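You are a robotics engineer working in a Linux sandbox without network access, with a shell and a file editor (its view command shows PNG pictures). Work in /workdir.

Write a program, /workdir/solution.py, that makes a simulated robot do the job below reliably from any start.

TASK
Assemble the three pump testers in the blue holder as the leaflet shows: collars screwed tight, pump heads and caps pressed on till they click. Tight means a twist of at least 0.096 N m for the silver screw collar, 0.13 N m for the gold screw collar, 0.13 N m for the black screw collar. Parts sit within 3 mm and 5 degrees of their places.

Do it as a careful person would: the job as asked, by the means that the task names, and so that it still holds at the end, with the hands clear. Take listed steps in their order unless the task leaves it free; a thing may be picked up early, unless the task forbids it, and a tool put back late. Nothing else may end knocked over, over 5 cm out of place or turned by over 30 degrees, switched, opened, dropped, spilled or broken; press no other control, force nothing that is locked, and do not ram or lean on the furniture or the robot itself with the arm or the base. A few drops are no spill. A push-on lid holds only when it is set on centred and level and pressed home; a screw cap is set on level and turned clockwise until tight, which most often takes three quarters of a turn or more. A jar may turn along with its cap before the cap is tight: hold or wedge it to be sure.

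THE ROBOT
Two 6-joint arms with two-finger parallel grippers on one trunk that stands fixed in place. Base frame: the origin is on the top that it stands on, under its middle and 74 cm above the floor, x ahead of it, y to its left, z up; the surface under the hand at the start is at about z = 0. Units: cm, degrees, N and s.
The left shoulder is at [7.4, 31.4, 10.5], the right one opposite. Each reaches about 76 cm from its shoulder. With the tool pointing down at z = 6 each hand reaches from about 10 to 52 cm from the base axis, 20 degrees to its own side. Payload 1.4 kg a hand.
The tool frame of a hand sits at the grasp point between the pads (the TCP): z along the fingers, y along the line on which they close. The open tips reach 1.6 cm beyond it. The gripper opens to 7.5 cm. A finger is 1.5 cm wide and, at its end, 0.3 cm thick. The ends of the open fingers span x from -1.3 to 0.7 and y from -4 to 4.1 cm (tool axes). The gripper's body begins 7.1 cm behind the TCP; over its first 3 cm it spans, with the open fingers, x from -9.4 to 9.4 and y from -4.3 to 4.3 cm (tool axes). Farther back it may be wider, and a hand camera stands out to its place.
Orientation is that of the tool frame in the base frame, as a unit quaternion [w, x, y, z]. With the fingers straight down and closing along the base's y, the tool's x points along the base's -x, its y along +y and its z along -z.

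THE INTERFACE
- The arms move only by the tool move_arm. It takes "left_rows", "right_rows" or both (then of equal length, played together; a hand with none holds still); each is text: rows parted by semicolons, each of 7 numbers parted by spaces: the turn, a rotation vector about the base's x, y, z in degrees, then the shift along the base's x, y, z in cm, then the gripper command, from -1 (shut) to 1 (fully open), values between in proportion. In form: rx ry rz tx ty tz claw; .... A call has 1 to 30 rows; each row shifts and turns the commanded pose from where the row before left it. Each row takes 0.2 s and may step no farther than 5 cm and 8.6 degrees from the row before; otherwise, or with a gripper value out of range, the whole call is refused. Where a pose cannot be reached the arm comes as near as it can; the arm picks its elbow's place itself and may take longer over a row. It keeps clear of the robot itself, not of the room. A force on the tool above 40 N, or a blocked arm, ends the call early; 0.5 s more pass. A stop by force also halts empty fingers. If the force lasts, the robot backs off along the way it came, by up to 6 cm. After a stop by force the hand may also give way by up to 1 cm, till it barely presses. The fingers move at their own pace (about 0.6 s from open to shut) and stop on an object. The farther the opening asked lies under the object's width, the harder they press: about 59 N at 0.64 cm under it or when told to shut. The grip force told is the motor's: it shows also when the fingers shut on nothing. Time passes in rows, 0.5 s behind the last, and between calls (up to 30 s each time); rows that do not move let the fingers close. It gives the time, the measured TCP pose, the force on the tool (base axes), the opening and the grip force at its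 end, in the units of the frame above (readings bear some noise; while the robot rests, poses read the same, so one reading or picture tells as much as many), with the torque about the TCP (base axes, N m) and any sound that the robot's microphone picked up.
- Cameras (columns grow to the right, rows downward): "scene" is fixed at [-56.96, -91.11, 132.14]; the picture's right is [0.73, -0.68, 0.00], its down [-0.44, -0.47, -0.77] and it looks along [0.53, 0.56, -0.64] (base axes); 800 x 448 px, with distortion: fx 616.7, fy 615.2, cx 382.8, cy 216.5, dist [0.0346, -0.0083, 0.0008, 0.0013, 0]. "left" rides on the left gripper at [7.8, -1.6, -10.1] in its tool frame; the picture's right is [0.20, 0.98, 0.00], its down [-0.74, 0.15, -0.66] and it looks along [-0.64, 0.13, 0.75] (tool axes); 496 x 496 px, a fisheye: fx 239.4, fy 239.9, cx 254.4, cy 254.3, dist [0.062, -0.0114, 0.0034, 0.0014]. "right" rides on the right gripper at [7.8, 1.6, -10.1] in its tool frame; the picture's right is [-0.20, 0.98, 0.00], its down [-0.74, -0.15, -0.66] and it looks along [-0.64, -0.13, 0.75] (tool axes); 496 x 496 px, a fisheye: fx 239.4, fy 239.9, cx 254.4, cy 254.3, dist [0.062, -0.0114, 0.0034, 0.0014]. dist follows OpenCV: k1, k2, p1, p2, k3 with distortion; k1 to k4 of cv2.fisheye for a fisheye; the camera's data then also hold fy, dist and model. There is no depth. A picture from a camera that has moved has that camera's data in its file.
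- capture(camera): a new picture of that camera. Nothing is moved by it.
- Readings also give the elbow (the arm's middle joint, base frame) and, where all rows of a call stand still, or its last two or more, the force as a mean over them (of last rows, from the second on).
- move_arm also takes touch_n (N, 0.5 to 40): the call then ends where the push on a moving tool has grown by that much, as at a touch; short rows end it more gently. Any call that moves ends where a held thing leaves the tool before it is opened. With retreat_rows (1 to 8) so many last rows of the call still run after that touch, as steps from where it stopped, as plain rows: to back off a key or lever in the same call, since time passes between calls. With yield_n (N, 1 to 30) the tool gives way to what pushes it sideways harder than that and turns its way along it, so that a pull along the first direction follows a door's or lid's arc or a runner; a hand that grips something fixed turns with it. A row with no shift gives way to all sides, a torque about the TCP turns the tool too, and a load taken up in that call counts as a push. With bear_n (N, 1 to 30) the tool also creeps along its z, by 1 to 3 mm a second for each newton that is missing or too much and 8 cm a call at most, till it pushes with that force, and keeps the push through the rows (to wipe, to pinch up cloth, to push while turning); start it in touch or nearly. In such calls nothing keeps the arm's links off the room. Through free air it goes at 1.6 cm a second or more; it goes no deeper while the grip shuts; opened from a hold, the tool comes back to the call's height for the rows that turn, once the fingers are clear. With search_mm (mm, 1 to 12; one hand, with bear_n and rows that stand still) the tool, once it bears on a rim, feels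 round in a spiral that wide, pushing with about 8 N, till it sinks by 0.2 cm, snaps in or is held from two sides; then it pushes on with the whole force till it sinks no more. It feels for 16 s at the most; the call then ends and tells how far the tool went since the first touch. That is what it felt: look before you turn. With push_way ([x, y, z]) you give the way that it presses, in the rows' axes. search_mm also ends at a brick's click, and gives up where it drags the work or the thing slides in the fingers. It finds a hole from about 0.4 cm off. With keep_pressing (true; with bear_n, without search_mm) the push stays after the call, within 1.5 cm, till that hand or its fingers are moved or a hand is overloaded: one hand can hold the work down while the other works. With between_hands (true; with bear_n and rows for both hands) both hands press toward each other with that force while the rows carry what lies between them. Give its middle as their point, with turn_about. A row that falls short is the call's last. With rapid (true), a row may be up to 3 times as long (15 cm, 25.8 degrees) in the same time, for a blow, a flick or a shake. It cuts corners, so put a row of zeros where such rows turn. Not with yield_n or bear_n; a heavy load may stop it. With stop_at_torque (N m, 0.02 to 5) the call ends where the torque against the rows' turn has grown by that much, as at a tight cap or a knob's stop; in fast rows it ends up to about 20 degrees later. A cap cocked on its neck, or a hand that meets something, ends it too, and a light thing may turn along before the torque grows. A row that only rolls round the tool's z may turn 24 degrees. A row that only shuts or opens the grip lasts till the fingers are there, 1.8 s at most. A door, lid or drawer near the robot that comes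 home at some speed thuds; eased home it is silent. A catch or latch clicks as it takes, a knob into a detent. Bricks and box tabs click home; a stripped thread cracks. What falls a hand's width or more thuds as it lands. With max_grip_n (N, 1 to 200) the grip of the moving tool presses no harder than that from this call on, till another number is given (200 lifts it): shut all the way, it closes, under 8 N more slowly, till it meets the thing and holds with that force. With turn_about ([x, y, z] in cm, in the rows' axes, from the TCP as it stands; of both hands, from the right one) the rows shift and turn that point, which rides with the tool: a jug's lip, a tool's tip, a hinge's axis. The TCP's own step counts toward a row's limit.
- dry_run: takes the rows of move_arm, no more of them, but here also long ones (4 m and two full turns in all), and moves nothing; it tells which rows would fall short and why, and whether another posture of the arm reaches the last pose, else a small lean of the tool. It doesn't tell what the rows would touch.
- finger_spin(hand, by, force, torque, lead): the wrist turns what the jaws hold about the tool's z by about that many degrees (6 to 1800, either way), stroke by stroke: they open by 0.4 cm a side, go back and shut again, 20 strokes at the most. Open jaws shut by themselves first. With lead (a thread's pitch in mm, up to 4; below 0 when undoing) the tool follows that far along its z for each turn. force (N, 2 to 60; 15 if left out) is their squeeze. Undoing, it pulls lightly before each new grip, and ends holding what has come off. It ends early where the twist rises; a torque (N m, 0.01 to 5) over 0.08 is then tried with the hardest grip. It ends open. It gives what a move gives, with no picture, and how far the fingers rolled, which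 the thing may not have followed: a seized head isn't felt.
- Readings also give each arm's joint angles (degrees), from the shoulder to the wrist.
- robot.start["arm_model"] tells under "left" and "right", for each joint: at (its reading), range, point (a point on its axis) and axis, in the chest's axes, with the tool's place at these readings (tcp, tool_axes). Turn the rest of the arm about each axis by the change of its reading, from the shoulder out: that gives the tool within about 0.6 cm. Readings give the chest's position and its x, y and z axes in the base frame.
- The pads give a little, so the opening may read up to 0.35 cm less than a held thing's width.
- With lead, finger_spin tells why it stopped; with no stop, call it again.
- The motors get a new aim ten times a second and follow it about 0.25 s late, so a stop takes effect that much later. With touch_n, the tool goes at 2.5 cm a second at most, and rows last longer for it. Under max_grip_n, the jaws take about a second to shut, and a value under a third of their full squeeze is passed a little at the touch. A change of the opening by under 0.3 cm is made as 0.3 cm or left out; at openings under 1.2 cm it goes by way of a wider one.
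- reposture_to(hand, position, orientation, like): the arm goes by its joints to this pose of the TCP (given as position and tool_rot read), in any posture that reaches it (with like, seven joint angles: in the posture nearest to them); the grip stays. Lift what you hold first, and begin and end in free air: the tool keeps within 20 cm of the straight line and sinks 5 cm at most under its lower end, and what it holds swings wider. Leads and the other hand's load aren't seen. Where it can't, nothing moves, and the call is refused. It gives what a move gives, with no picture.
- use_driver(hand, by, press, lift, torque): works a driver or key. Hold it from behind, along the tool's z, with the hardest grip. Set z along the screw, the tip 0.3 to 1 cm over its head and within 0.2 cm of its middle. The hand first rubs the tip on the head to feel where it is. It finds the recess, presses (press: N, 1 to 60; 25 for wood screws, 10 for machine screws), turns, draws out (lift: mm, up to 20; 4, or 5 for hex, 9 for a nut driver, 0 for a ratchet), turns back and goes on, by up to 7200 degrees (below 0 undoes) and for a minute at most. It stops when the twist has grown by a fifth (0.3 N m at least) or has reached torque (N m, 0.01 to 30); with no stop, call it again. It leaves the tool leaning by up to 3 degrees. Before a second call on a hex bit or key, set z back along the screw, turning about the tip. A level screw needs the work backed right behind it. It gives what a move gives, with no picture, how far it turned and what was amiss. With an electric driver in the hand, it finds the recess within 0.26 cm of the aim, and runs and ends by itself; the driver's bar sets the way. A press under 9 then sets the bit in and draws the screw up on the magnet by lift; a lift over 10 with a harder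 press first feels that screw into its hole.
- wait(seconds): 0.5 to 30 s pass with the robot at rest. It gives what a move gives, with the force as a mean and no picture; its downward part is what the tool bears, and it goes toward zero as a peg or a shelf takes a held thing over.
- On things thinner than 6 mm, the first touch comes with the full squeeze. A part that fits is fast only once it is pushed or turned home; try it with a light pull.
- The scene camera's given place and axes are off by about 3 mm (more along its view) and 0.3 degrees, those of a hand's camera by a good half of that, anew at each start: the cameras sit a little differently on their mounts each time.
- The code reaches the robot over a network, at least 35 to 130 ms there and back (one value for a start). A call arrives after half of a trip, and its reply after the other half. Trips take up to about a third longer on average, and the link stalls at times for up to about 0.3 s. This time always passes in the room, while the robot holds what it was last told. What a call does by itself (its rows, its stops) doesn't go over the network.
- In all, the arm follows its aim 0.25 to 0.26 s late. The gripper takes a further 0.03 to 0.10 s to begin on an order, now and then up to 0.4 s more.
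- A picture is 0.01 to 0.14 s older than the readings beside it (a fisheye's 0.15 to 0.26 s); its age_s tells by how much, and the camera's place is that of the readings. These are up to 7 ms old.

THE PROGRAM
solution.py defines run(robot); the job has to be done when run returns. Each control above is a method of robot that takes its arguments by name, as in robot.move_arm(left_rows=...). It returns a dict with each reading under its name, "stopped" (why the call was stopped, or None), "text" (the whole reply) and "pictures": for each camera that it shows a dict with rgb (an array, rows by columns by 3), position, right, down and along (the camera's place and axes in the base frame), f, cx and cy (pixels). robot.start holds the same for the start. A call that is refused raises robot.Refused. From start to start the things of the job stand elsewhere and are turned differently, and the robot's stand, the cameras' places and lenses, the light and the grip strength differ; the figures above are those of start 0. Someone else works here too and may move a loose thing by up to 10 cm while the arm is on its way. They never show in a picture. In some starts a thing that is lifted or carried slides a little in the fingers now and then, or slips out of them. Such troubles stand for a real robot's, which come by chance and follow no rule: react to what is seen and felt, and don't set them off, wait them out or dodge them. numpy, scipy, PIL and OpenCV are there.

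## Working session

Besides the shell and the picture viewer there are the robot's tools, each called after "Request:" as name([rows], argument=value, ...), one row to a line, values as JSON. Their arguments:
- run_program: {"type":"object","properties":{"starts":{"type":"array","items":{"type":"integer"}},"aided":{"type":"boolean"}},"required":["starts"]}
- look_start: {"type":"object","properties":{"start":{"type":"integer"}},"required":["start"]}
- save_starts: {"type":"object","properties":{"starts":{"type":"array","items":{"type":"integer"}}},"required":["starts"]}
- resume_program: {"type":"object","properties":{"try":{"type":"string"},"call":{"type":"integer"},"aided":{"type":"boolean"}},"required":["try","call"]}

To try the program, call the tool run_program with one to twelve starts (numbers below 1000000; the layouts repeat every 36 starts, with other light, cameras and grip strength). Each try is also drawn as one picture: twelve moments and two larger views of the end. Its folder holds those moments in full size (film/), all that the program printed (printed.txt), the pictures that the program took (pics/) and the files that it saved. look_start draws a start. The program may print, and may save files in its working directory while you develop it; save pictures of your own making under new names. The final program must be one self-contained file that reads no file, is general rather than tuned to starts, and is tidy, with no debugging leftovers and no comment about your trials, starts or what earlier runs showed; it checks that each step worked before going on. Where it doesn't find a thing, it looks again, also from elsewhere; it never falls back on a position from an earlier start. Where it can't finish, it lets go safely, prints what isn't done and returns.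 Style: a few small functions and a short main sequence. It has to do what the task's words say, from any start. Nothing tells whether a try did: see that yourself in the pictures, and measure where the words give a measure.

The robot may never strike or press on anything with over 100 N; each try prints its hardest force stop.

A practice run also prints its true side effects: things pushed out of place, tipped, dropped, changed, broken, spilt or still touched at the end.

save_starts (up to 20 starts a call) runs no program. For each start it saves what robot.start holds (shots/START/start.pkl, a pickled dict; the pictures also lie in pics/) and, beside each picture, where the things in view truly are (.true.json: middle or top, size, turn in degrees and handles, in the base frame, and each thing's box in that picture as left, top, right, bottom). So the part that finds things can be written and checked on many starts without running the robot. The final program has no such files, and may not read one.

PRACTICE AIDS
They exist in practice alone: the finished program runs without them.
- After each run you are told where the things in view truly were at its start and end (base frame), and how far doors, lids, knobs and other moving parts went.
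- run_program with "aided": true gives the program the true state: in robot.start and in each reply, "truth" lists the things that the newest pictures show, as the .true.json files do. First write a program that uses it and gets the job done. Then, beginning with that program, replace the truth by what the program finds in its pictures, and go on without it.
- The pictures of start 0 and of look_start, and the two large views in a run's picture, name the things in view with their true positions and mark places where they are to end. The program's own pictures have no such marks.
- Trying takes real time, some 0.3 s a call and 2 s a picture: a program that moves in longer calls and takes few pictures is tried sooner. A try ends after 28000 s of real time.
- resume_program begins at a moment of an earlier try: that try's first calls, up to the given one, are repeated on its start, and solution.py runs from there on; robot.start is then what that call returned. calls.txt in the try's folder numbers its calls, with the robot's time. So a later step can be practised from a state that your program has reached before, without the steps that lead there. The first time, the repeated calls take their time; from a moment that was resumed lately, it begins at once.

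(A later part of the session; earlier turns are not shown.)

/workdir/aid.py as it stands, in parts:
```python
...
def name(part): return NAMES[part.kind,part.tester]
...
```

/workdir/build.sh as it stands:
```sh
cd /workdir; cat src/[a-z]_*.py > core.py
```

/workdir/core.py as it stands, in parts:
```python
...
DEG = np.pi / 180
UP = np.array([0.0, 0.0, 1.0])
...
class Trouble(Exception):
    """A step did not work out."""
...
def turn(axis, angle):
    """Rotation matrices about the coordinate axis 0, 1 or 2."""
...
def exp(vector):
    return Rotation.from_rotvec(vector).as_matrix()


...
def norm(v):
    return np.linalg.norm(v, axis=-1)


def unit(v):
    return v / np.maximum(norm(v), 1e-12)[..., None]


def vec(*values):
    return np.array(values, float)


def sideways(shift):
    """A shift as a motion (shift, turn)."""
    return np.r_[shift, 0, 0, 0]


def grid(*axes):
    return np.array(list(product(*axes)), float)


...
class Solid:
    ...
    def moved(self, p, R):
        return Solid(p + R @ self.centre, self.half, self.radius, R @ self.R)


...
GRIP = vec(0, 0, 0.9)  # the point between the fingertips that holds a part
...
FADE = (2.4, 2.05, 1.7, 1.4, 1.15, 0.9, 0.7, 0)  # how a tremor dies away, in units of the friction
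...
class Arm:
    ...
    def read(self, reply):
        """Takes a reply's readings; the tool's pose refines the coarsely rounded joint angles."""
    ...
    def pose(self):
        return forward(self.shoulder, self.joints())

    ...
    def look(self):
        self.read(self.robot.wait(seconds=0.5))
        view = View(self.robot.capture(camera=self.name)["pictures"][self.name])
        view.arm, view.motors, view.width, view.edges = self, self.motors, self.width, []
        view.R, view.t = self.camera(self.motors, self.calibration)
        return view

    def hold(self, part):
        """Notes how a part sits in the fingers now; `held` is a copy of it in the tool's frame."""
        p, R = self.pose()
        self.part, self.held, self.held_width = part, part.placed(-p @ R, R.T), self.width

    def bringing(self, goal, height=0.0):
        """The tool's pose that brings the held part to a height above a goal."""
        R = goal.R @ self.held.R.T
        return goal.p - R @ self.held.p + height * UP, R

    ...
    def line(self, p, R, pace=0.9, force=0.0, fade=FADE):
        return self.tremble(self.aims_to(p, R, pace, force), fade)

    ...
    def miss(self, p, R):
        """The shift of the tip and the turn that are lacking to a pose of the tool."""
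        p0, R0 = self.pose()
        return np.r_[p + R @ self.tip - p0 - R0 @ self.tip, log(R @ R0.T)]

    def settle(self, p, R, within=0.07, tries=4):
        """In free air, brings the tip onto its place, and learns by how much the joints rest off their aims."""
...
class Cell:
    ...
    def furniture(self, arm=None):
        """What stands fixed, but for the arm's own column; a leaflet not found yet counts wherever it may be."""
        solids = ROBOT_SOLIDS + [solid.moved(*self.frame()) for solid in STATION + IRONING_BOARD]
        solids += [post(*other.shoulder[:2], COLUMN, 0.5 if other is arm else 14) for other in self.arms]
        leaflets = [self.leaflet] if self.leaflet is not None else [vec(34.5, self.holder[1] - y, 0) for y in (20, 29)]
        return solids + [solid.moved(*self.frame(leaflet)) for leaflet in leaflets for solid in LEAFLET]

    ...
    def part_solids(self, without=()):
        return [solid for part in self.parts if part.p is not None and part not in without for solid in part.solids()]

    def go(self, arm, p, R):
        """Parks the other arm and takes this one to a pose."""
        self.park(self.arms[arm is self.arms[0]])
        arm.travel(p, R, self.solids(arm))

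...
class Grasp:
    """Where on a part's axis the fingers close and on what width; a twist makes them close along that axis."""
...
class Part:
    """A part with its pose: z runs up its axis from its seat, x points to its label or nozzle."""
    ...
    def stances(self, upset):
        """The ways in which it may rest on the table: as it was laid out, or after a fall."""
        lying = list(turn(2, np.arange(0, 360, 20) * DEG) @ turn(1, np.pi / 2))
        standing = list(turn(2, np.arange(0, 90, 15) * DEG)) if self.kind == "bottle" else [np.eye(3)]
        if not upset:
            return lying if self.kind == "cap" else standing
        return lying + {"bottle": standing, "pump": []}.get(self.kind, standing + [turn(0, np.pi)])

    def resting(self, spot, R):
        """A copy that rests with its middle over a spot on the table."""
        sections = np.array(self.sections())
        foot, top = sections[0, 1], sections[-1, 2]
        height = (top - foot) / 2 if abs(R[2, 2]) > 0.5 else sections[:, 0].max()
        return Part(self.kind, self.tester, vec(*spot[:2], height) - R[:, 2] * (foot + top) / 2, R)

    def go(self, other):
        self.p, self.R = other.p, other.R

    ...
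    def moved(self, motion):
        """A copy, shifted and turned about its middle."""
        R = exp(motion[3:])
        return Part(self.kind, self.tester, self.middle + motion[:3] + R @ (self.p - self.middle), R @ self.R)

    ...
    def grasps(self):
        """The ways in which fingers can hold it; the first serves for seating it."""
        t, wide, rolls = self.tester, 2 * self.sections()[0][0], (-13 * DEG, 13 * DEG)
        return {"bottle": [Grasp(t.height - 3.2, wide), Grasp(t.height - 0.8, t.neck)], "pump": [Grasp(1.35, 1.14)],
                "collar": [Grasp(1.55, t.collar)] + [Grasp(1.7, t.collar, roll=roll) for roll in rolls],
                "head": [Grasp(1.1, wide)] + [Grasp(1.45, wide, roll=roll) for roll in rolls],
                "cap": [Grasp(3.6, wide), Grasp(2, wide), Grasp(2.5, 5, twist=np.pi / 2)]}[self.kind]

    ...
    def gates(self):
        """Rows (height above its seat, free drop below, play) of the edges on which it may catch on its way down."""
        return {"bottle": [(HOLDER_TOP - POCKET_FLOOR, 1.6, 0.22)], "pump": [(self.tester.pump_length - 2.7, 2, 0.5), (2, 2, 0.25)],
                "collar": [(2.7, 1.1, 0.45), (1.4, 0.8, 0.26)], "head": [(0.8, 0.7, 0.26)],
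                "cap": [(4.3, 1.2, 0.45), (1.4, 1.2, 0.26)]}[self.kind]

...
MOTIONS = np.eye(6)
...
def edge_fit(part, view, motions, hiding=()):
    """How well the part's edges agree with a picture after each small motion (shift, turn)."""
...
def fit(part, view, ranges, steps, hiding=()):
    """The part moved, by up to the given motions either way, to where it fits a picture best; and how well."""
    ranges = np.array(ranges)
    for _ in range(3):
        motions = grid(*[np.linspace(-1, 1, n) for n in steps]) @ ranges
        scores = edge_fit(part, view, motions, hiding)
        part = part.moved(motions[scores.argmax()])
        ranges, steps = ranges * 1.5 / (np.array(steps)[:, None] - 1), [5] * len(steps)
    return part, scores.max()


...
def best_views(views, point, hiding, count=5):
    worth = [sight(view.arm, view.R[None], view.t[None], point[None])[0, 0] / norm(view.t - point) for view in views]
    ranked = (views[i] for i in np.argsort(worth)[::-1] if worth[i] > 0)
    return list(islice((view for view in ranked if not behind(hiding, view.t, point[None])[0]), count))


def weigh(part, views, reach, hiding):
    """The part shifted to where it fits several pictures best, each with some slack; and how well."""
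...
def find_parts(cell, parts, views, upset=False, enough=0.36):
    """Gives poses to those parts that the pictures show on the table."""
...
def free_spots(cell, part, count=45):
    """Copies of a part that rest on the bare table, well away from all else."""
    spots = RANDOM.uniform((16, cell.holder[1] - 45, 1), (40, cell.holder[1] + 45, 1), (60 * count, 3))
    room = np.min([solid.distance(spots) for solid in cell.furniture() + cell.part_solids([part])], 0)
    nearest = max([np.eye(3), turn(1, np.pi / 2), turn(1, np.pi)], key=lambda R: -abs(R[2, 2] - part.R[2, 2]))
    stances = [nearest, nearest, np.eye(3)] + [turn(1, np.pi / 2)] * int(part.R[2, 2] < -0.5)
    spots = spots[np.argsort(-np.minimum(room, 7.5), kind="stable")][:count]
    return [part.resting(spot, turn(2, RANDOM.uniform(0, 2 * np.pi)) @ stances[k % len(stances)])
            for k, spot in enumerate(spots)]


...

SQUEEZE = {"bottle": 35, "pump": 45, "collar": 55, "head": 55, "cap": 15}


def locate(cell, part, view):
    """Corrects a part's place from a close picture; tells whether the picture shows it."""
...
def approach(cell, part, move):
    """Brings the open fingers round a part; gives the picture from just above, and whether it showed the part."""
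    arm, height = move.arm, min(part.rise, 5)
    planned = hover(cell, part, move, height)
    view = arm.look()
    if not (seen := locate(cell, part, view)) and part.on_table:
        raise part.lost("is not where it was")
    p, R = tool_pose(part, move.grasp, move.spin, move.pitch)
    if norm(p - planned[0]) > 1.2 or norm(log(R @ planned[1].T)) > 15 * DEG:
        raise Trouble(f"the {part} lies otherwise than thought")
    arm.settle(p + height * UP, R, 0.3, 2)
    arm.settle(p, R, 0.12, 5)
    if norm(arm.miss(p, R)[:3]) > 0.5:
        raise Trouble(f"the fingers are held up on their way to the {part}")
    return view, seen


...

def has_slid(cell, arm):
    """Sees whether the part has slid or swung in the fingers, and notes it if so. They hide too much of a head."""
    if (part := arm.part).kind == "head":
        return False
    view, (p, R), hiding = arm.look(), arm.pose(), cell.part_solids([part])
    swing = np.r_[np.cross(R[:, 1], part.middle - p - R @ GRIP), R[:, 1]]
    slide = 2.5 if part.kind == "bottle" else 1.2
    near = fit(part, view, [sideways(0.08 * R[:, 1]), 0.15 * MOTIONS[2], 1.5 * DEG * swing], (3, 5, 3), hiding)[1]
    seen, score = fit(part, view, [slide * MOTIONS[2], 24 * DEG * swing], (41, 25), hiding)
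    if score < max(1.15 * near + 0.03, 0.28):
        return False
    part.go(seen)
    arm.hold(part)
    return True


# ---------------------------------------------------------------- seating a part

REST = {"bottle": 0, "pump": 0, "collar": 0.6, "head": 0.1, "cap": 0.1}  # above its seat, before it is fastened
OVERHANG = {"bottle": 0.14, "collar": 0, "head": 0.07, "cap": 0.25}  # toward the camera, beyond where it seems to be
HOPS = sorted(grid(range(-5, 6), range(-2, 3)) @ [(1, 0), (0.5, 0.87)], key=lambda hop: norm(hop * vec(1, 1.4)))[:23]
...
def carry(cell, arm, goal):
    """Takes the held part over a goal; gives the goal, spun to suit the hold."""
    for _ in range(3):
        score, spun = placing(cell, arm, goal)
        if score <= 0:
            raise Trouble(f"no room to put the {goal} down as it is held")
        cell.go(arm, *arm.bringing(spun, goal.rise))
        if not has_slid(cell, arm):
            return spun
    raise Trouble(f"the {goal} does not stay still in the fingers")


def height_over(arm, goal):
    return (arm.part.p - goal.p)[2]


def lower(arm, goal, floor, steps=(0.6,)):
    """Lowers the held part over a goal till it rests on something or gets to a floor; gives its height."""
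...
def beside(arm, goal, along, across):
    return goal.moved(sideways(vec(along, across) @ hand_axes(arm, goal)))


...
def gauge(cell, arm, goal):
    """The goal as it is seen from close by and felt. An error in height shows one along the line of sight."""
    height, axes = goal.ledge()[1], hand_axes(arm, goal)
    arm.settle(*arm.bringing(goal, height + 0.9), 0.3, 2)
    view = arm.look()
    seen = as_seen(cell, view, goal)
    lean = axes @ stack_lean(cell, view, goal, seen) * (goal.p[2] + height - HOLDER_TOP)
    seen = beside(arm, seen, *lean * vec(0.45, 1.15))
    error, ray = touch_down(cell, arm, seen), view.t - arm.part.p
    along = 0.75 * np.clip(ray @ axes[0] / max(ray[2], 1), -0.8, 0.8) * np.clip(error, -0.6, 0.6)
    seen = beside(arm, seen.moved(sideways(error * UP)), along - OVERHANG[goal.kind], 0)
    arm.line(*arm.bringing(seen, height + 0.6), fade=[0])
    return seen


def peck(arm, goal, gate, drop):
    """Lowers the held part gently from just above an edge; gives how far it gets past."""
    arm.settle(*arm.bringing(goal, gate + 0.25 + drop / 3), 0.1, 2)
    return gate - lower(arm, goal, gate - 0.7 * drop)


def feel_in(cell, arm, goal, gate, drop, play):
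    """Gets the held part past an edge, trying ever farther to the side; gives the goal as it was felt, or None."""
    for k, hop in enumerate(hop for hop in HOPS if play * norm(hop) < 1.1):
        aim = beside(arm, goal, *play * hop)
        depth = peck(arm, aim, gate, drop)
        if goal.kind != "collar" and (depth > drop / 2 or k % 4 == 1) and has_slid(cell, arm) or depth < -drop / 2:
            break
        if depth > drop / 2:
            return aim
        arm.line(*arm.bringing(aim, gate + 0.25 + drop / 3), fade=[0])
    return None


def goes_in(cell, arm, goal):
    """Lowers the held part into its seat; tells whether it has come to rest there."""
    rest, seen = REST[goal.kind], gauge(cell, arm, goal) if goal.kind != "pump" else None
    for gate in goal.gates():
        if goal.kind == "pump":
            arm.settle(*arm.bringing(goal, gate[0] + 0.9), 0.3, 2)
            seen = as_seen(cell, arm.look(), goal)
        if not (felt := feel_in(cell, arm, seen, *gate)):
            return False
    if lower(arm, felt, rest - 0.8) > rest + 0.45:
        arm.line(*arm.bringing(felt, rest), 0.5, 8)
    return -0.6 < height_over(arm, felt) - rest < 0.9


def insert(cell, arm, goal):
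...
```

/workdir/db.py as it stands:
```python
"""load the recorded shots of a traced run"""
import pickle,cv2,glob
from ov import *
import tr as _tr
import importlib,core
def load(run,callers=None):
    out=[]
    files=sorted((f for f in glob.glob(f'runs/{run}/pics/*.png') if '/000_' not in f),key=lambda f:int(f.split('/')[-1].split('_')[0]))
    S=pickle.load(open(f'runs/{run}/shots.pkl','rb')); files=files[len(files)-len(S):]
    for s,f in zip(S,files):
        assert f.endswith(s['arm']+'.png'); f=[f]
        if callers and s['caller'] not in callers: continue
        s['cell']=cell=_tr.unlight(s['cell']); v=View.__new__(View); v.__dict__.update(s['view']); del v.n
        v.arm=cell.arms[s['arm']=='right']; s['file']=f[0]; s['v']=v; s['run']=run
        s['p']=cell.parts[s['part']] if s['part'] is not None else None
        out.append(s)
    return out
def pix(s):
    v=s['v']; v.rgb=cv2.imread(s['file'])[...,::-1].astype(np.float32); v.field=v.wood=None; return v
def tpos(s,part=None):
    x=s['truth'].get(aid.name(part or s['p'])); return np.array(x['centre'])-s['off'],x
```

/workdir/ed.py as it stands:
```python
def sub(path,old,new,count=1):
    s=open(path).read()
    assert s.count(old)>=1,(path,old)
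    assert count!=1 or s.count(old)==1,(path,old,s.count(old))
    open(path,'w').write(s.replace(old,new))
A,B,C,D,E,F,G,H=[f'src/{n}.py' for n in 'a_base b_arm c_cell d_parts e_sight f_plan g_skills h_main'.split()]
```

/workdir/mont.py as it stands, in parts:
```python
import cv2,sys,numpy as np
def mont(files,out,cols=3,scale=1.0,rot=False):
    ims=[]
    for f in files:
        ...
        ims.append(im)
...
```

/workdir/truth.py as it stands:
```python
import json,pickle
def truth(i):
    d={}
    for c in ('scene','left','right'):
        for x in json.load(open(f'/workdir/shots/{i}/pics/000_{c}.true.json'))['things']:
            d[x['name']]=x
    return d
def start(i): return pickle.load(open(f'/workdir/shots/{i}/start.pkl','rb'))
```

```bash
cd /workdir && python3 s7.py 032 033; grep -n "PECK\|INSERTED\|GAUGE\|Trying\|PICK" runs/033_start79/trace.txt | tail -120 | cut -c1-200
```

```text
bottle
   -15 23!!e
   15 0 0 0 0 2 4 0 0 1 2 0 0 2 0 0 0 0! 0 0 0 0 0 0 0 0 0 0 0 0 1 0 11! 0 0 0 0 0 0 0 0 44! 0 2 0 0 6 0
   20 0 12! 0 1 5
   25 0 0 0 0
   40 0
   45 3
   50 2
pump
   30 0 0 0 0 0 0 0 0 0 0 0 0 0 0 0 0 0 0 0 0 0 0 0 0 0 0 0 0 0 0 0 0 0 0 0 0 0 0 0 0 0 0 0 0 0! 0 0 0
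   35 0 0 0 0
   40 0 0
   45 0 0
   50 1 0
   55 6
collar
   5 2 3
   10 0
   15 0 0 2 0 5 2 5 2 2 2 5 9 3 0 5 0 5 2 0 5 0 25! 6 3 0 0 2 5 0 0 0 5 5 3 2 5 4 5 14 0 5 5 0 0
   20 2 21
   25 0 4 0 2
   30 0 2
   35 0 0
head
   -35 0
   -20 0
   -15 3!!! 3
   -10 1 1
   10 0 0
   15 0 0 0 0 0 0 2 0 0 0 0 0 0 0 0 0 0 0 0 0 4 0 0 0 0 0 0 0 5! 0
   20 0 0 4 0
   25 0c 0 0 2e 3 0 0
   30 0 0 0
cap
   -60 56!e
   -55 9c 2 0e 2 0c 5c
   50 0
   55 4e 9c 0 0ce 0 0 5 0 5 3 0 0 0 0 0 0 8e 2 1c
   60 0ce
   65 1e 0 30!!ce 1
   70 1e 4e 0e 0ce 70!!!e 4ce
   75 0ce 0 0ce
   80 8ce

bottle 2.6 first: n 60 pass 0.75 TRUE mean [ 0.03 -0.01] sd [0.13 0.11] | failed first mean [ 0.03 -0.02]
    fails: true stall height hist {-0.2: 2, -0.1: 9, 0.0: 91, 0.1: 18, 0.8: 1}
    fail radius pct [0.09 0.11 0.19 0.25 0.4 ]  believed depth pct [-0.28 -0.23 -0.07  0.08  0.32]
collar 2.7 first: n 57 pass 0.98 TRUE mean [-0.02 -0.07] sd [0.16 0.16] | failed first mean [-0.14 -0.31]
    fails: true stall height hist {0.2: 1}
    fail radius pct [0.34 0.34 0.34 0.34 0.34]  believed depth pct [0.28 0.28 0.28 0.28 0.28]
collar 1.4 first: n 57 pass 0.37 TRUE mean [-0.07 -0.1 ] sd [0.14 0.16] | failed first mean [-0.13 -0.15]
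    fails: true stall height hist {-0.2: 1, -0.1: 12, 0.0: 5, 0.1: 145, 0.2: 19, 0.3: 1}
    fail radius pct [0.11 0.14 0.16 0.29 0.39]  believed depth pct [-0.05  0.07  0.15  0.21  0.26]
head 0.8 first: n 52 pass 0.81 TRUE mean [-0.  0.] sd [0.14 0.17] | failed first mean [-0.02 -0.07]
    fails: true stall height hist {0.0: 25, 3.7: 1, 5.3: 1, 5.8: 1}
    fail radius pct [0.22 0.23 0.27 0.31 0.42]  believed depth pct [-0.02 -0.01  0.01  0.79  2.01]
cap 4.3 first: n 42 pass 0.93 TRUE mean [0.   0.01] sd [0.28 0.18] | failed first mean [-0.32 -0.14]
    fails: true stall height hist {-0.2: 1, 0.0: 11, 0.5: 1, 0.7: 1}
    fail radius pct [0.07 0.1  0.16 0.64 0.95]  believed depth pct [-0.15 -0.03  0.    0.31  0.65]
cap 1.4 first: n 42 pass 0.52 TRUE mean [-0.06 -0.02] sd [0.25 0.16] | failed first mean [-0.15 -0.05]
    fails: true stall height hist {-0.4: 2, -0.3: 4, -0.2: 5, -0.1: 4, 0.0: 92, 0.1: 75, 0.2: 9, 0.3: 10, 0.4: 3, 0.5: 10, 0.6: 2}
    fail radius pct [0.11 0.14 0.21 0.33 0.5 ]  believed depth pct [-0.29 -0.04  0.07  0.28  0.52]

bottle left 36 median [ 0.01 -0.01] mean [ 0.08 -0.04] sd [0.14 0.05] pass 0.83
bottle right 23 median [0.   0.01] mean [-0.03  0.05] sd [0.09 0.1 ] pass 0.65
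collar left 32 median [-0.01 -0.11] mean [-0.05 -0.15] sd [0.13 0.16] pass 0.38
collar right 25 median [-0.1  -0.02] mean [-0.09 -0.04] sd [0.16 0.14] pass 0.36
head left 34 median [0. 0.] mean [-0.03  0.02] sd [0.12 0.09] pass 0.85
head right 12 median [-0.04  0.06] mean [-0.03  0.01] sd [0.04 0.16] pass 0.92
cap left 22 median [ 0.04 -0.02] mean [ 0.02 -0.03] sd [0.18 0.12] pass 0.64
cap right 13 median [-0.03  0.03] mean [-0.05  0.06] sd [0.25 0.13] pass 0.46
632:[711 1274]   PECK serum collar gate 1.40 -> 0.12 False at [ 0.22 -0.01] TRUE [ 0.07 -0.14  1.5 ] tilt 1
636:[715 1281]   PECK serum collar gate 1.40 -> 0.15 False at [-0.2   0.16] TRUE [-0.42 -0.02  1.5 ] tilt 1
640:[719 1289]   PECK serum collar gate 1.40 -> 0.16 False at [-0.19 -0.26] TRUE [-0.4  -0.33  1.5 ] tilt 1
644:[724 1298]   PECK serum collar gate 1.40 -> -0.67 True at [0.09 0.26] TRUE [-0.08  0.11  0.7 ] tilt 1
646:[725 1300]   INSERTED serum collar True right e -0.05 at [0.01 0.03 0.63] hops 5 TRUE [-0.07  0.11  0.6 ] tilt 1
716:[796 1410] PICK foundation collar right at [ 19.25 -12.29   0.9 ] grasp 0 pitch 15 spin 0 score 0.99  T-B [0.09 0.05 0.  ] tilt 0/0
740:[819 1448]   GAUGE foundation collar e -0.23 TRUE [ 0.04 -0.09  4.5 ] tilt 1
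743:[823 1457]   PECK foundation collar gate 2.70 -> -0.99 True at [-0.    0.06] TRUE [0.01 0.23 1.6 ] tilt 1
746:[827 1465]   PECK foundation collar gate 1.40 -> 0.18 False at [-0.05  0.17] TRUE [-0.07  0.29  1.5 ] tilt 1
750:[832 1475]   PECK foundation collar gate 1.40 -> 0.20 False at [-0.29  0.19] TRUE [-0.3  0.3  1.5] tilt 1
754:[836 1483]   PECK foundation collar gate 1.40 -> 0.21 False at [0.17 0.16] TRUE [0.15 0.28 1.5 ] tilt 1
758:[840 1490]   PECK foundation collar gate 1.40 -> 0.21 False at [-0.07  0.42] TRUE [-0.15  0.57  1.5 ] tilt 2
762:[844 1498]   PECK foundation collar gate 1.40 -> -0.69 True at [-0.04 -0.22] TRUE [0.  0.  0.6] tilt 1
764:[845 1500]   INSERTED foundation collar True right e -0.23 at [-0.28 -0.04  0.45] hops 4 TRUE [-0.05 -0.08  0.6 ] tilt 1
828:[910 1602] PICK cleanser collar right at [ 29.5  -53.54   0.9 ] grasp 0 pitch 15 spin 0 score 0.99  T-B [-0.06 -0.1   0.  ] tilt 0/0
852:[935 1647]   GAUGE cleanser collar e -0.10 TRUE [ 0.08 -0.33  4.6 ] tilt 0
855:[940 1658]   PECK cleanser collar gate 2.70 -> -0.92 True at [-0.08 -0.18] TRUE [-0.06 -0.07  1.8 ] tilt 1
858:[944 1667]   PECK cleanser collar gate 1.40 -> 0.12 False at [-0.12 -0.17] TRUE [-0.06 -0.08  1.5 ] tilt 1
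862:[949 1677]   PECK cleanser collar gate 1.40 -> 0.10 False at [-0.35 -0.04] TRUE [-0.27 -0.    1.5 ] tilt 1
866:[953 1685]   PECK cleanser collar gate 1.40 -> 0.10 False at [ 0.12 -0.11] TRUE [ 0.15 -0.01  1.5 ] tilt 1
870:[957 1692]   PECK cleanser collar gate 1.40 -> 0.08 False at [-0.18  0.12] TRUE [-0.13  0.28  1.5 ] tilt 1
874:[961 1700]   PECK cleanser collar gate 1.40 -> 0.11 False at [-0.28 -0.29] TRUE [-0.2  -0.22  1.5 ] tilt 2
878:[966 1710]   PECK cleanser collar gate 1.40 -> -0.78 True at [0.05 0.06] TRUE [0.15 0.15 0.6 ] tilt 1
880:[967 1712]   INSERTED cleanser collar True right e -0.10 at [-0.1   0.22  0.51] hops 5 TRUE [0.15 0.15 0.6 ] tilt 1
945:[1029 1810] PICK cleanser head right at [11.5  -6.79  0.8 ] grasp 0 pitch 15 spin 22 score 0.99  T-B [0.14 0.25 0.  ] tilt 0/0
966:[1051 1852]   GAUGE cleanser head e -0.21 TRUE [-0.06  0.19  1.4 ] tilt 0
969:[1054 1859]   PECK cleanser head gate 0.80 -> -0.68 True at [-0.01 -0.05] TRUE [-0.06  0.06  0.1 ] tilt 1
971:[1055 1861]   INSERTED cleanser head True right e -0.21 at [-0.32  0.12 -0.13] hops 0 TRUE [-0.06  0.06  0.1 ] tilt 1
985:[1065 1872] PICK foundation head right at [ 23.5  -23.54   0.8 ] grasp 0 pitch 25 spin 75 score 0.81  T-B [-0.06  0.2   0.  ] tilt 0/0
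1009:[1096 1931]   GAUGE foundation head e -0.06 TRUE [ 0.09 -0.04  1.4 ] tilt 0
1012:[1099 1937]   PECK foundation head gate 0.80 -> -0.01 False at [-0.16 -0.21] TRUE [-0.03 -0.46  0.8 ] tilt 2
1016:[1104 1947]   PECK foundation head gate 0.80 -> 0.02 False at [-0.41 -0.21] TRUE [-0.25 -0.44  0.8 ] tilt 2
1020:[1108 1955]   PECK foundation head gate 0.80 -> -0.01 False at [ 0.12 -0.1 ] TRUE [ 0.3  -0.29  0.8 ] tilt 1
1024:[1112 1963]   PECK foundation head gate 0.80 -> -0.50 True at [-0.15  0.13] TRUE [-0.05 -0.09  0.3 ] tilt 1
1026:[1113 1965]   INSERTED foundation head True right e -0.06 at [-0.37 -0.09  0.08] hops 3 TRUE [-0.14 -0.04  0.1 ] tilt 2
1040:[1123 1976] PICK serum head right at [ 38.75 -20.54   0.8 ] grasp 0 pitch 30 spin 105 score 0.57  T-B [-0.01  0.    0.  ] tilt 0/0
1061:[1144 2012]   GAUGE serum head e -0.04 TRUE [-0.07  0.27  1.4 ] tilt 1
1064:[1147 2018]   PECK serum head gate 0.80 -> -0.56 True at [ 0.   -0.08] TRUE [-0.09 -0.04  0.2 ] tilt 1
1066:[1148 2020]   INSERTED serum head True right e -0.04 at [-0.15 -0.15  0.11] hops 0 TRUE [-0.16 -0.16  0.1 ] tilt 1
1080:[1158 2032] PICK serum cap left at [17.75  6.46  1.44] grasp 0 pitch 70 spin 7 score 0.63  T-B [-0.01  0.3  -0.04] tilt 90/90
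1106:[1185 2088]   GAUGE serum cap e 0.00 TRUE [-0.23  0.36  5.  ] tilt 3
1109:[1190 2099]   PECK serum cap gate 4.30 -> -0.97 True at [0.06 0.15] TRUE [0.19 0.36 3.3 ] tilt 2
1115:[1194 2105]   PECK serum cap gate 1.40 -> 0.37 False at [-0.16  0.02] TRUE [-0.09  0.11  1.8 ] tilt 2
1119:[1198 2114]   PECK serum cap gate 1.40 -> 0.33 False at [-0.18 -0.03] TRUE [-0.25  0.26  1.7 ] tilt 2
1126:[1207 2128]   PECK serum cap gate 1.40 -> -0.44 False at [ 0.06 -0.13] TRUE [ 0.18 -0.06  1.  ] tilt 3
1130:[1212 2139]   PECK serum cap gate 1.40 -> 0.27 False at [-0.17  0.1 ] TRUE [-0.13  0.34  1.7 ] tilt 2
1134:[1218 2150]   PECK serum cap gate 1.40 -> 0.08 False at [-0.21 -0.5 ] TRUE [-0.28 -0.25  1.5 ] tilt 3
1138:[1221 2156]   PECK serum cap gate 1.40 -> 0.27 False at [0.11 0.11] TRUE [0.18 0.34 1.7 ] tilt 3
1145:[1227 2165]   PECK serum cap gate 1.40 -> 0.53 False at [ 0.06 -0.25] TRUE [ 0.08 -0.03  1.9 ] tilt 3
1149:[1232 2175]   PECK serum cap gate 1.40 -> 0.07 False at [-0.44  0.14] TRUE [-0.35  0.28  1.5 ] tilt 3
1153:[1237 2185]   PECK serum cap gate 1.40 -> 0.05 False at [-0.49 -0.39] TRUE [-0.48 -0.21  1.5 ] tilt 3
1157:[1241 2193]   PECK serum cap gate 1.40 -> -0.01 False at [ 0.32 -0.05] TRUE [0.35 0.19 1.4 ] tilt 3
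1164:[1249 2206]   PECK serum cap gate 1.40 -> -0.00 False at [ 0.23 -0.39] TRUE [ 0.25 -0.19  1.4 ] tilt 3
1168:[1252 2212]   PECK serum cap gate 1.40 -> 0.37 False at [-0.56 -0.2 ] TRUE [-0.43 -0.02  1.8 ] tilt 2
1172:[1256 2220]   PECK serum cap gate 1.40 -> 0.39 False at [0.54 0.02] TRUE [0.57 0.26 1.8 ] tilt 2
1176:[1261 2230]   PECK serum cap gate 1.40 -> 0.09 False at [-0.02  0.38] TRUE [0.04 0.6  1.5 ] tilt 2
1183:[1268 2241]   PECK serum cap gate 1.40 -> 0.25 False at [-0.23 -0.58] TRUE [-0.12 -0.4   1.5 ] tilt 3
1187:[1273 2252]   PECK serum cap gate 1.40 -> 0.25 False at [-0.38  0.37] TRUE [-0.27  0.57  1.5 ] tilt 3
1191:[1277 2259]   PECK serum cap gate 1.40 -> 0.27 False at [-0.51 -0.6 ] TRUE [-0.43 -0.41  1.5 ] tilt 3
1195:[1282 2269]   PECK serum cap gate 1.40 -> 0.19 False at [0.09 0.15] TRUE [0.09 0.37 1.5 ] tilt 2
1202:[1289 2281]   PECK serum cap gate 1.40 -> 0.18 False at [ 0.3  -0.59] TRUE [ 0.32 -0.31  1.4 ] tilt 2
1206:[1294 2291]   PECK serum cap gate 1.40 -> 0.22 False at [-0.88 -0.05] TRUE [-0.81  0.1   1.5 ] tilt 2
1210:[1298 2299]   PECK serum cap gate 1.40 -> 0.26 False at [-0.76 -0.39] TRUE [-0.77 -0.12  1.5 ] tilt 2
1214:[1303 2308]   PECK serum cap gate 1.40 -> 0.15 False at [0.54 0.01] TRUE [0.57 0.25 1.4 ] tilt 3
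1221:[1310 2320]   PECK serum cap gate 1.40 -> 0.21 False at [ 0.53 -0.48] TRUE [ 0.54 -0.27  1.4 ] tilt 2
1223:[1311 2321]   INSERTED serum cap False left e 0.00 at [0.3  0.28 1.99] hops 23 TRUE [ 0.59 -0.05  1.7 ] tilt 2
1238:[1325 2344]   GAUGE serum cap e 0.17 TRUE [-0.09 -0.6   5.5 ] tilt 2
1241:[1330 2355]   PECK serum cap gate 4.30 -> -0.19 False at [-0.07  0.14] TRUE [0.   0.05 4.1 ] tilt 2
1245:[1337 2368]   PECK serum cap gate 4.30 -> -0.85 True at [-0.49 -0.3 ] TRUE [-0.45 -0.33  3.5 ] tilt 1
1251:[1344 2380]   PECK serum cap gate 1.40 -> -0.30 False at [-0.23 -0.21] TRUE [-0.11 -0.07  1.1 ] tilt 2
1255:[1349 2390]   PECK serum cap gate 1.40 -> 0.13 False at [-0.34  0.21] TRUE [-0.28  0.17  1.5 ] tilt 2
1262:[1356 2402]   PECK serum cap gate 1.40 -> 0.05 False at [0.11 0.28] TRUE [0.13 0.22 1.5 ] tilt 2
1266:[1360 2409]   PECK serum cap gate 1.40 -> 0.06 False at [-0.31  0.3 ] TRUE [-0.26  0.36  1.5 ] tilt 2
1270:[1365 2419]   PECK serum cap gate 1.40 -> -0.29 False at [-0.23 -0.12] TRUE [-0.21 -0.05  1.1 ] tilt 2
1274:[1370 2430]   PECK serum cap gate 1.40 -> 0.05 False at [-0.05  0.27] TRUE [0.04 0.32 1.5 ] tilt 2
1281:[1377 2441]   PECK serum cap gate 1.40 -> -0.09 False at [ 0.09 -0.13] TRUE [ 0.09 -0.08  1.3 ] tilt 2
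1285:[1381 2449]   PECK serum cap gate 1.40 -> 0.28 False at [-0.5  0.3] TRUE [-0.47  0.28  1.7 ] tilt 2
1289:[1386 2459]   PECK serum cap gate 1.40 -> 0.30 False at [-0.46 -0.26] TRUE [-0.43 -0.22  1.7 ] tilt 2
1293:[1391 2469]   PECK serum cap gate 1.40 -> 0.06 False at [0.17 0.12] TRUE [0.33 0.19 1.5 ] tilt 2
1300:[1397 2478]   PECK serum cap gate 1.40 -> 0.05 False at [ 0.3  -0.14] TRUE [ 0.29 -0.12  1.4 ] tilt 2
1304:[1402 2488]   PECK serum cap gate 1.40 -> 0.10 False at [-0.76  0.08] TRUE [-0.68  0.22  1.5 ] tilt 2
1308:[1405 2494]   PECK serum cap gate 1.40 -> 0.49 False at [0.48 0.22] TRUE [0.54 0.26 1.9 ] tilt 2
1312:[1410 2504]   PECK serum cap gate 1.40 -> 0.07 False at [-0.25  0.53] TRUE [-0.13  0.55  1.5 ] tilt 2
1319:[1417 2516]   PECK serum cap gate 1.40 -> -0.16 False at [-0.08 -0.23] TRUE [-0.02 -0.17  1.2 ] tilt 2
1323:[1422 2526]   PECK serum cap gate 1.40 -> 0.06 False at [-0.35  0.52] TRUE [-0.33  0.58  1.5 ] tilt 2
1327:[1426 2534]   PECK serum cap gate 1.40 -> 0.07 False at [-0.42 -0.2 ] TRUE [-0.43 -0.22  1.5 ] tilt 2
1331:[1432 2546]   PECK serum cap gate 1.40 -> 0.07 False at [0.07 0.42] TRUE [0.17 0.51 1.5 ] tilt 2
1338:[1439 2558]   PECK serum cap gate 1.40 -> 0.01 False at [ 0.02 -0.29] TRUE [ 0.06 -0.28  1.4 ] tilt 2
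1342:[1444 2567]   PECK serum cap gate 1.40 -> 0.08 False at [-0.84  0.26] TRUE [-0.76  0.34  1.5 ] tilt 2
1346:[1450 2579]   PECK serum cap gate 1.40 -> 0.07 False at [-0.68 -0.12] TRUE [-0.73 -0.18  1.5 ] tilt 2
1350:[1454 2587]   PECK serum cap gate 1.40 -> 0.07 False at [0.47 0.31] TRUE [0.55 0.35 1.5 ] tilt 2
1357:[1459 2594]   PECK serum cap gate 1.40 -> 0.46 False at [ 0.59 -0.06] TRUE [ 0.6  -0.04  1.9 ] tilt 2
1359:[1460 2595]   INSERTED serum cap False left e 0.17 at [ 0.37 -0.17  2.17] hops 47 TRUE [ 0.58 -0.18  2.  ] tilt 1
1374:[1475 2619]   GAUGE serum cap e 0.22 TRUE [0.25 0.18 4.8 ] tilt 2
1377:[1479 2627]   PECK serum cap gate 4.30 -> -0.86 True at [-0.03 -0.05] TRUE [ 0.13 -0.02  3.4 ] tilt 2
1383:[1484 2636]   PECK serum cap gate 1.40 -> 0.22 False at [-0.06 -0.03] TRUE [ 0.04 -0.07  1.6 ] tilt 2
1387:[1488 2644]   PECK serum cap gate 1.40 -> 0.53 False at [-0.32  0.  ] TRUE [-0.18 -0.09  2.  ] tilt 2
1394:[1496 2657]   PECK serum cap gate 1.40 -> -0.03 False at [ 0.19 -0.01] TRUE [ 0.27 -0.06  1.4 ] tilt 2
1398:[1502 2668]   PECK serum cap gate 1.40 -> -0.01 False at [-0.22  0.16] TRUE [-0.14  0.05  1.5 ] tilt 2
1402:[1507 2679]   PECK serum cap gate 1.40 -> 0.16 False at [-0.18 -0.21] TRUE [-0.13 -0.17  1.6 ] tilt 2
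1406:[1511 2686]   PECK serum cap gate 1.40 -> 0.05 False at [-0.09  0.31] TRUE [0.06 0.29 1.5 ] tilt 2
1413:[1519 2700]   PECK serum cap gate 1.40 -> -0.08 False at [-0.03 -0.12] TRUE [ 0.14 -0.24  1.4 ] tilt 2
1417:[1523 2708]   PECK serum cap gate 1.40 -> 0.58 False at [-0.63  0.11] TRUE [-0.55  0.16  2.  ] tilt 2
1421:[1527 2715]   PECK serum cap gate 1.40 -> 0.08 False at [-0.64 -0.21] TRUE [-0.61 -0.34  1.5 ] tilt 2
1425:[1531 2723]   PECK serum cap gate 1.40 -> 0.07 False at [0.21 0.27] TRUE [0.29 0.3  1.5 ] tilt 2
1432:[1538 2734]   PECK serum cap gate 1.40 -> -0.01 False at [ 0.15 -0.26] TRUE [ 0.23 -0.2   1.4 ] tilt 2
1436:[1543 2745]   PECK serum cap gate 1.40 -> 0.14 False at [-0.76 -0.05] TRUE [-0.68 -0.03  1.5 ] tilt 2
1440:[1548 2755]   PECK serum cap gate 1.40 -> 0.04 False at [ 0.42 -0.12] TRUE [ 0.49 -0.05  1.4 ] tilt 2
1444:[1552 2763]   PECK serum cap gate 1.40 -> 0.34 False at [-0.03  0.49] TRUE [0.1  0.42 1.7 ] tilt 2
1451:[1560 2776]   PECK serum cap gate 1.40 -> 0.03 False at [-0.24 -0.54] TRUE [-0.07 -0.48  1.5 ] tilt 3
1455:[1563 2782]   PECK serum cap gate 1.40 -> 0.24 False at [-0.35  0.39] TRUE [-0.29  0.31  1.7 ] tilt 2
1459:[1568 2792]   PECK serum cap gate 1.40 -> 0.07 False at [-0.48 -0.38] TRUE [-0.34 -0.41  1.5 ] tilt 2
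1463:[1573 2802]   PECK serum cap gate 1.40 -> 0.07 False at [0.08 0.57] TRUE [0.19 0.48 1.5 ] tilt 2
1470:[1580 2814]   PECK serum cap gate 1.40 -> 0.02 False at [ 0.17 -0.39] TRUE [ 0.25 -0.42  1.4 ] tilt 2
1474:[1584 2822]   PECK serum cap gate 1.40 -> 0.51 False at [-0.74  0.27] TRUE [-0.64  0.11  1.9 ] tilt 2
1478:[1589 2832]   PECK serum cap gate 1.40 -> 0.28 False at [-0.93 -0.17] TRUE [-0.8  -0.22  1.7 ] tilt 2
1482:[1592 2838]   PECK serum cap gate 1.40 -> 0.50 False at [0.63 0.22] TRUE [0.79 0.24 1.9 ] tilt 2
1489:[1600 2851]   PECK serum cap gate 1.40 -> -0.02 False at [ 0.39 -0.13] TRUE [ 0.45 -0.18  1.4 ] tilt 2
1491:[1601 2852]   INSERTED serum cap False left e 0.22 at [0.39 0.   1.89] hops 70 TRUE [ 0.68 -0.17  1.7 ] tilt 1
1493:[1602 2854] Trying again: the serum cap does not go in.
```

```bash
cd /workdir && cp -r src src_old10 && cat > pa5.py <<'EOF'
from ed import *
sub(G,'''    if norm(arm.miss(p, R)[:3]) > 0.5:
        raise Trouble(f"the fingers are held''','''    if norm(arm.miss(p, R)[:3] / vec(0.45, 0.45, 0.8)) > 1:
        raise Trouble(f"the fingers are held''')
sub(D,'Grasp(t.height - 0.8, t.neck)','Grasp(t.height - 0.6, t.neck)')
s=open(G).read()
a=s.index('def has_slid'); b=s.index('# ---------------------------------------------------------------- seating')
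s=s[:a]+'''def has_slid(cell, arm, refit=False):
    """Sees whether the part has slid or swung in the fingers, and notes it if so. They hide too much of a head."""
    if (part := arm.part).kind == "head":
        return False
    view, (p, R), hiding = arm.look(), arm.pose(), cell.part_solids([part])
    shifts = SLIDES @ [unit(np.cross(UP, R[:, 1])), R[:, 1], UP]
    scores = edge_fit(part, view, shifts @ MOTIONS[:3], hiding) - 0.1 * np.minimum(norm(shifts), 1) ** 2
    seen, gain = part.moved(sideways(shifts[scores.argmax()])), scores.max() - scores[norm(shifts) < 0.25].max()
    slid = gain > SLIDE_PROOF[part.kind] and (part.kind != "bottle" or norm(seen.p - part.p) > 0.45)
    if scores.max() < 0.2:
        tilts = np.arange(-50, 51, 2.5)[:, None] * DEG * R[:, 1]
        swings = np.c_[(exp(tilts) - np.eye(3)) @ (part.middle - p - R @ GRIP), tilts]
        swings = np.vstack([swings + z * MOTIONS[2] for z in np.arange(-1.2, 0.7, 0.1)])
        if (scores := edge_fit(part, view, swings, hiding)).max() > 0.3:
            seen, slid = part.moved(swings[scores.argmax()]), True
    if slid or refit and scores.max() > 0.2:
        part.go(seen)
        arm.hold(part)
    return slid


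'''+s[b:]
open(G,'w').write(s)
sub(G,'''"head": 55, "cap": 15}
''','''"head": 55, "cap": 15}
SLIDES = grid(np.arange(-8, 9) * 0.075, (-0.08, 0, 0.08), np.arange(-38, 15) * 0.075)  # along the pads, across them, up
SLIDE_PROOF = {"bottle": 0.13, "pump": 0.08, "collar": 0.1, "cap": 0.13}  # how much better a slide has to fit a picture
''')
sub(G,'''        if not has_slid(cell, arm):
            return spun''','''        if not has_slid(cell, arm, refit=goal.kind == "bottle"):
            return spun''')
sub(G,'''OVERHANG = {"bottle": 0.14, "collar": 0, "head": 0.07, "cap": 0.25}  # toward the camera, beyond where it seems to be''',
'''OVERHANG = {"bottle": 0.08, "collar": -0.08, "head": 0.07, "cap": 0.22}  # toward the camera, beyond where it seems to be''')
sub(G,'''    seen = beside(arm, seen.moved(sideways(error * UP)), along - OVERHANG[goal.kind], 0)''',
'''    seen = beside(arm, seen.moved(sideways(error * UP)), along - OVERHANG[goal.kind], 0.07 * (goal.kind == "collar"))''')
s=open(G).read()
a=s.index('def peck'); b=s.index('def goes_in')
s=s[:a]+'''def peck(arm, goal, gate, drop):
    """Lowers the held part gently from just above an edge; gives how far it gets past."""
    arm.settle(*arm.bringing(goal, gate + 0.25 + min(drop, 2) / 3), 0.1, 2)
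    return gate - lower(arm, goal, gate - 0.7 * drop)


def coax(arm, goal, gate, drop):
    """Bears lightly on a part that sticks, and nudges it about; gives the last aim, and how far it is past the edge."""
    for nudge in (0, 0), (0.17, 0), (-0.17, 0), (0, 0.17), (0, -0.17):
        aim = beside(arm, goal, *nudge)
        arm.line(*arm.bringing(aim, height_over(arm, goal) - 0.4), 0.25, 2.5, FADE[4:])
        if (depth := gate - height_over(arm, goal) - 0.08) > drop / 2:
            break
    return aim, depth


def feel_in(cell, arm, goal, gate, drop, play):
    """Gets the held part past an edge, trying ever farther to the side; gives the goal as it was felt, or None."""
    stalls = [0.0]
    for k, hop in enumerate(hop for hop in HOPS if play * norm(hop) < 1.1):
        aim, usual = beside(arm, goal, *play * hop), np.median(stalls)
        stalls.append(depth := peck(arm, aim, gate, drop))
        if abs(depth) <= drop / 2 and not -0.2 < depth - usual < 0.12 and goal.kind != "pump":
            aim, depth = coax(arm, aim, gate, drop)
        if goal.kind != "collar" and (depth > drop / 2 or k % 4 == 1) and has_slid(cell, arm) or depth < -drop / 2:
            break
        if depth > drop / 2:
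            return aim
        arm.line(*arm.bringing(aim, gate + 0.25 + min(drop, 2) / 3), fade=[0])
    return None


'''+s[b:]
open(G,'w').write(s)
sub(G,'''    for _ in range(3):
        spun = carry(cell, arm, goal)
        cell.tried''','''    for _ in range(4 if goal.kind == "pump" else 2):
        spun = carry(cell, arm, goal)
        cell.tried''')
sub(D,'''(self.tester.pump_length - 2.7, 2, 0.5), (2, 2, 0.25)],
                "collar": [(2.7, 1.1, 0.45), (1.4, 0.8, 0.26)], "head": [(0.8, 0.7, 0.26)],
                "cap": [(4.3, 1.2, 0.45), (1.4, 1.2, 0.26)]}''','''(self.tester.pump_length - 2.7, 3.8, 0.5), (2, 2, 0.25)],
                "collar": [(2.7, 1.1, 0.45), (1.5, 0.9, 0.26)], "head": [(0.8, 0.7, 0.26)],
                "cap": [(4.3, 1.2, 0.45), (1.45, 1.2, 0.26)]}''')
sub(D,'''        lying = list(turn(2, np.arange(0, 360, 20) * DEG) @ turn(1, np.pi / 2))''',
'''        lying = list(turn(2, np.arange(0, 360, 20) * DEG) @ turn(1, (84 if self.kind == "pump" else 90) * DEG))''')
sub(D,'''        """A copy that rests with its middle over a spot on the table."""
        sections = np.array(self.sections())
        foot, top = sections[0, 1], sections[-1, 2]
        height = (top - foot) / 2 if abs(R[2, 2]) > 0.5 else sections[:, 0].max()
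        return Part(self.kind, self.tester, vec(*spot[:2], height) - R[:, 2] * (foot + top) / 2, R)''',
'''        """A copy that rests on the table with its middle (a pump: with its flange) over a spot."""
        r, foot, top = np.array(self.sections()).T
        height = np.max(r * norm(R[:2, 2]) - np.minimum(foot * R[2, 2], top * R[2, 2]))
        centre = 0 if self.kind == "pump" else top[-1] / 2
        return Part(self.kind, self.tester, vec(*spot[:2] - R[:2, 2] * centre, height), R)''')
sub(F,'''* int(part.R[2, 2] < -0.5)''','''* int(part.R[2, 2] < -0.5 or part.kind == "cap")''')
EOF
python3 pa5.py && sh build.sh && python3 -c "import core" && grep -n "SEARCH\|FOUND\|Trying\|Stopping\|SLID" runs/033_start76/trace.txt; cat ov.py | head -40
```

```text
274:[289 484]   SLID
321:[334 548] Trying again: the foundation pump does not show at its seat.
323:[335 550] SEARCH foundation pump
431:[494 786] Stopping: the foundation pump is not to be found.
from xp import *
from mont import mont
View.field=View.wood=None
def overlay(v,parts,half=45,sc=4,label='',colours=((0,255,0),(0,0,255),(255,255,0))):
    c=v.project(parts[0].middle); x0,y0=(np.clip(c,half,495-half)-half).astype(int)
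    im=v.rgb[y0:y0+2*half,x0:x0+2*half,::-1]; im=cv2.resize(np.uint8(255*(im/255)**0.7),None,fx=sc,fy=sc,interpolation=cv2.INTER_CUBIC)
    for part,col in zip(parts,colours):
        for u in v.project(part.marks(v.t)[0]): cv2.circle(im,tuple(np.round(((u-(x0,y0)+0.5)*sc-0.5)*4).astype(int)),5,col,-1,cv2.LINE_AA,2)
    im=im[::-1,::-1].copy(); cv2.putText(im,label,(3,14),0,0.5,(0,255,255),1); return im
```

```bash
cd /workdir && cat > s8.py <<'EOF'
import db,sys,time
from db import *
S=load('033_start76')
S=[s for s in S if s['n']>335]
print([(s['n'],s['caller']) for s in S])
cell=S[0]['cell']; part=[p for p in cell.parts if p.p is None][0]; print(part,part.missed,part.fell)
for s in S[-1:]:
    x=s['truth'].get(aid.name(part)); print(x, s['off'])
views=[]
for s in S:
    v=pix(s); views.append(v)
for n in (3,6,10,len(views)):
    t=time.time(); part.p=None
    find_parts(cell,[part],views[:n],True,0.2)
    print(n,part.p,None if part.p is None else (part.middle,part.R[:,2],weigh(part,best_views(views[:n],part.p,cell.furniture()),0.5,[])[1]),time.time()-t)
EOF
python3 s8.py
```

```text
[(338, 'survey'), (341, 'survey'), (344, 'survey'), (347, 'survey'), (350, 'survey'), (353, 'survey'), (356, 'survey'), (359, 'survey'), (362, 'survey'), (365, 'survey'), (368, 'survey'), (371, 'survey'), (375, 'survey'), (378, 'survey'), (381, 'survey'), (384, 'survey'), (387, 'survey'), (390, 'survey'), (393, 'survey'), (396, 'survey'), (399, 'survey'), (402, 'survey'), (405, 'survey'), (408, 'survey'), (411, 'survey'), (414, 'survey'), (417, 'survey'), (420, 'survey'), (424, 'survey'), (427, 'survey'), (430, 'survey'), (433, 'survey'), (436, 'survey'), (439, 'survey'), (442, 'survey'), (445, 'survey'), (448, 'survey'), (451, 'survey'), (454, 'survey'), (457, 'survey'), (460, 'survey'),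 (463, 'survey'), (466, 'survey'), (469, 'survey'), (473, 'survey'), (476, 'survey'), (479, 'survey'), (482, 'survey'), (485, 'survey'), (488, 'survey'), (491, 'survey'), (494, 'survey')]
foundation pump (array([31.68, 18.4 ,  7.05]),) True
{'name': 'medium dip tube pump', 'centre': [18.8, 13.8, 0.7], 'size': [2.0, 2.0, 10.9], 'yaw': 56.0, 'tilt': 84, 'foot_top_z': [-1.2, 2.6], 'n': 494} [-0.08 -0.4   0.  ]
3 [21.66 12.93  1.01] (array([19.18, 14.08,  0.72]), array([ 0.9 , -0.42,  0.1 ]), np.float64(0.5777073505003931)) 2.402371644973755
6 [21.41 12.93  1.01] (array([18.93, 14.08,  0.72]), array([ 0.9 , -0.42,  0.1 ]), np.float64(0.5489446693306241)) 2.643437385559082
10 [21.41 12.93  1.01] (array([18.93, 14.08,  0.72]), array([ 0.9 , -0.42,  0.1 ]), np.float64(0.5489446693306241)) 3.1158313751220703
52 [21.41 12.93  1.01] (array([18.93, 14.08,  0.72]), array([ 0.9 , -0.42,  0.1 ]), np.float64(0.5561518591676952)) 5.376760721206665
```

```bash
cd /workdir && cat fake.py | head -60; (timeout 560 python3 m1.py 26 31 6 14 15 16 > o1.txt 2>&1 & timeout 560 python3 m1.py 12 17 18 20 21 22 > o2.txt 2>&1; wait); cat o1.txt o2.txt
```

```text
"""kinematic stand-in robot for offline checks of the planning code"""
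import numpy as np, copy
from core import *
from truth import start
class Fake:
    class Refused(Exception): pass
    def __init__(s,i):
        s.start=start(i); s.q={}; s.clock=0; s.w={'left':7.5,'right':7.5}; s.rows=0
        for n in SIDE: s.q[n]=Arm(s,n).motors
        s.path={n:[] for n in SIDE}
    def reply(s):
        r=dict(stopped=None,text='',clock=round(s.clock,1))
        for n,side in SIDE.items():
            q=s.q[n].copy(); p,R=forward(vec(6,30*side,10.5),q)
            if side>0: q=(q-vec(0,0,0,0,np.pi,0))*vec(-1,1,1,1,-1,-1)
            r.update({n+'_position':p,n+'_width':s.w[n],n+'_contact_force':[0,0,0],n+'_moment':[0,0,0],n+'_joint angles':np.insert(q/DEG,2,0)})
        return r
    def move_arm(s,**k):
        for n,side in SIDE.items():
            if n+'_rows' in k:
                p,R=forward(vec(6,30*side,10.5),s.q[n])
                for row in k[n+'_rows'].split(';'):
                    v=np.array(row.split(),float); assert norm(v[:3])<=8.6 and norm(v[3:6])<=5,v
                    p=p+v[3:6]; R=exp(v[:3]*DEG)@R; s.clock+=0.2; s.w[n]=(v[6]+1)*3.75
                    s.q[n]=inverse(vec(6,30*side,10.5),p,R); s.path[n].append(s.q[n])
        s.clock+=0.6
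        return s.reply()
    def wait(s,seconds): s.clock+=seconds; return s.reply()
    def capture(s,camera): return dict(pictures=s.start['pictures'])
    def dry_run(s,**k):
        for n,side in SIDE.items():
            if n+'_rows' in k:
                p,R=forward(vec(6,30*side,10.5),s.q[n]); bad=[]
                for i,row in enumerate(k[n+'_rows'].split(';')):
                    v=np.array(row.split(),float); p=p+v[3:6]; R=exp(v[:3]*DEG)@R
                    q=inverse(vec(6,30*side,10.5),p,R)
                    if np.isfinite(q).all() and allowed_room(side,q[None],(v[6]+1)*3.75)[0]<0: bad.append(str(i+1))
        s.dry=getattr(s,'dry',0)+1
        return dict(text=f"left hand would fall short: row {', '.join(bad)} (row {bad[0]}: the arm would meet the robot's body; short by" if bad else 'every row is in reach')
26
    95s
    serum head left 0.14 at [11.4 23.7  0.8]
    foundation cap left 0.59 at [20.3 20.6  1.6] -> [25.  47.1  1.6]
    serum cap left 0.59 at [19.5 30.7  1.4] -> [19.9 50.1  1.4]
31
    65s
    cleanser head E left 0.44 at [12.9 26.7  0.8] -> [23.5 49.2  0.8]
6
    75s
    foundation bottle left 0.44 at [ 15.7 -29.5   4.6] -> [17.5 -9.9  4.6]
    serum cap left 0.52 at [16.6  0.3  1.4] -> [16.1 55.9  1.4]
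    cleanser cap left 0.17 at [33.   7.8  1.7] -> [ 24.4 -12.    1.7]
14
    36s
    serum cap left 0.59 at [19.4  3.2  1.4] -> [17.5 48.9  1.4]
15
    75s
    cleanser head E left 0.31 at [37.5 15.   0.8] -> [21.7 37.6  0.8]
16 missing ['cleanser pump']
16
    47s
    cleanser cap E left 0.15 at [37.3 10.4  1.7] -> [ 18.2 -11.9   1.7]
    foundation cap left 0.58 at [14.7  6.4  1.6] -> [19.4 51.4  1.6]
12 missing ['serum head', 'cleanser cap']
12
    20s
17
    34s
    cleanser cap right 0.58 at [19.7  3.3  1.7] -> [ 22.7 -29.8   1.7]
18
    57s
    cleanser cap left 0.50 at [11.6  3.1  1.7]
    serum cap left 0.59 at [14.  41.4  1.4] -> [20.5 52.4  1.4]
    foundation cap left 0.59 at [29.9 46.6  1.6] -> [16.3 50.8  1.6]
20
    35s
    serum bottle right 0.60 at [ 25.5 -31.2   4.1] -> [ 16.7 -16.1   4.1]
21 missing ['serum pump']
21
    50s
    cleanser cap left 0.56 at [21.9 11.2  1.7] -> [21.7 44.8  1.7]
22
    38s
    serum bottle right 0.58 at [ 7.9 -5.2  4.1] -> [19.   4.1  4.1]
    serum cap left 0.44 at [19.  44.7  1.4]
```

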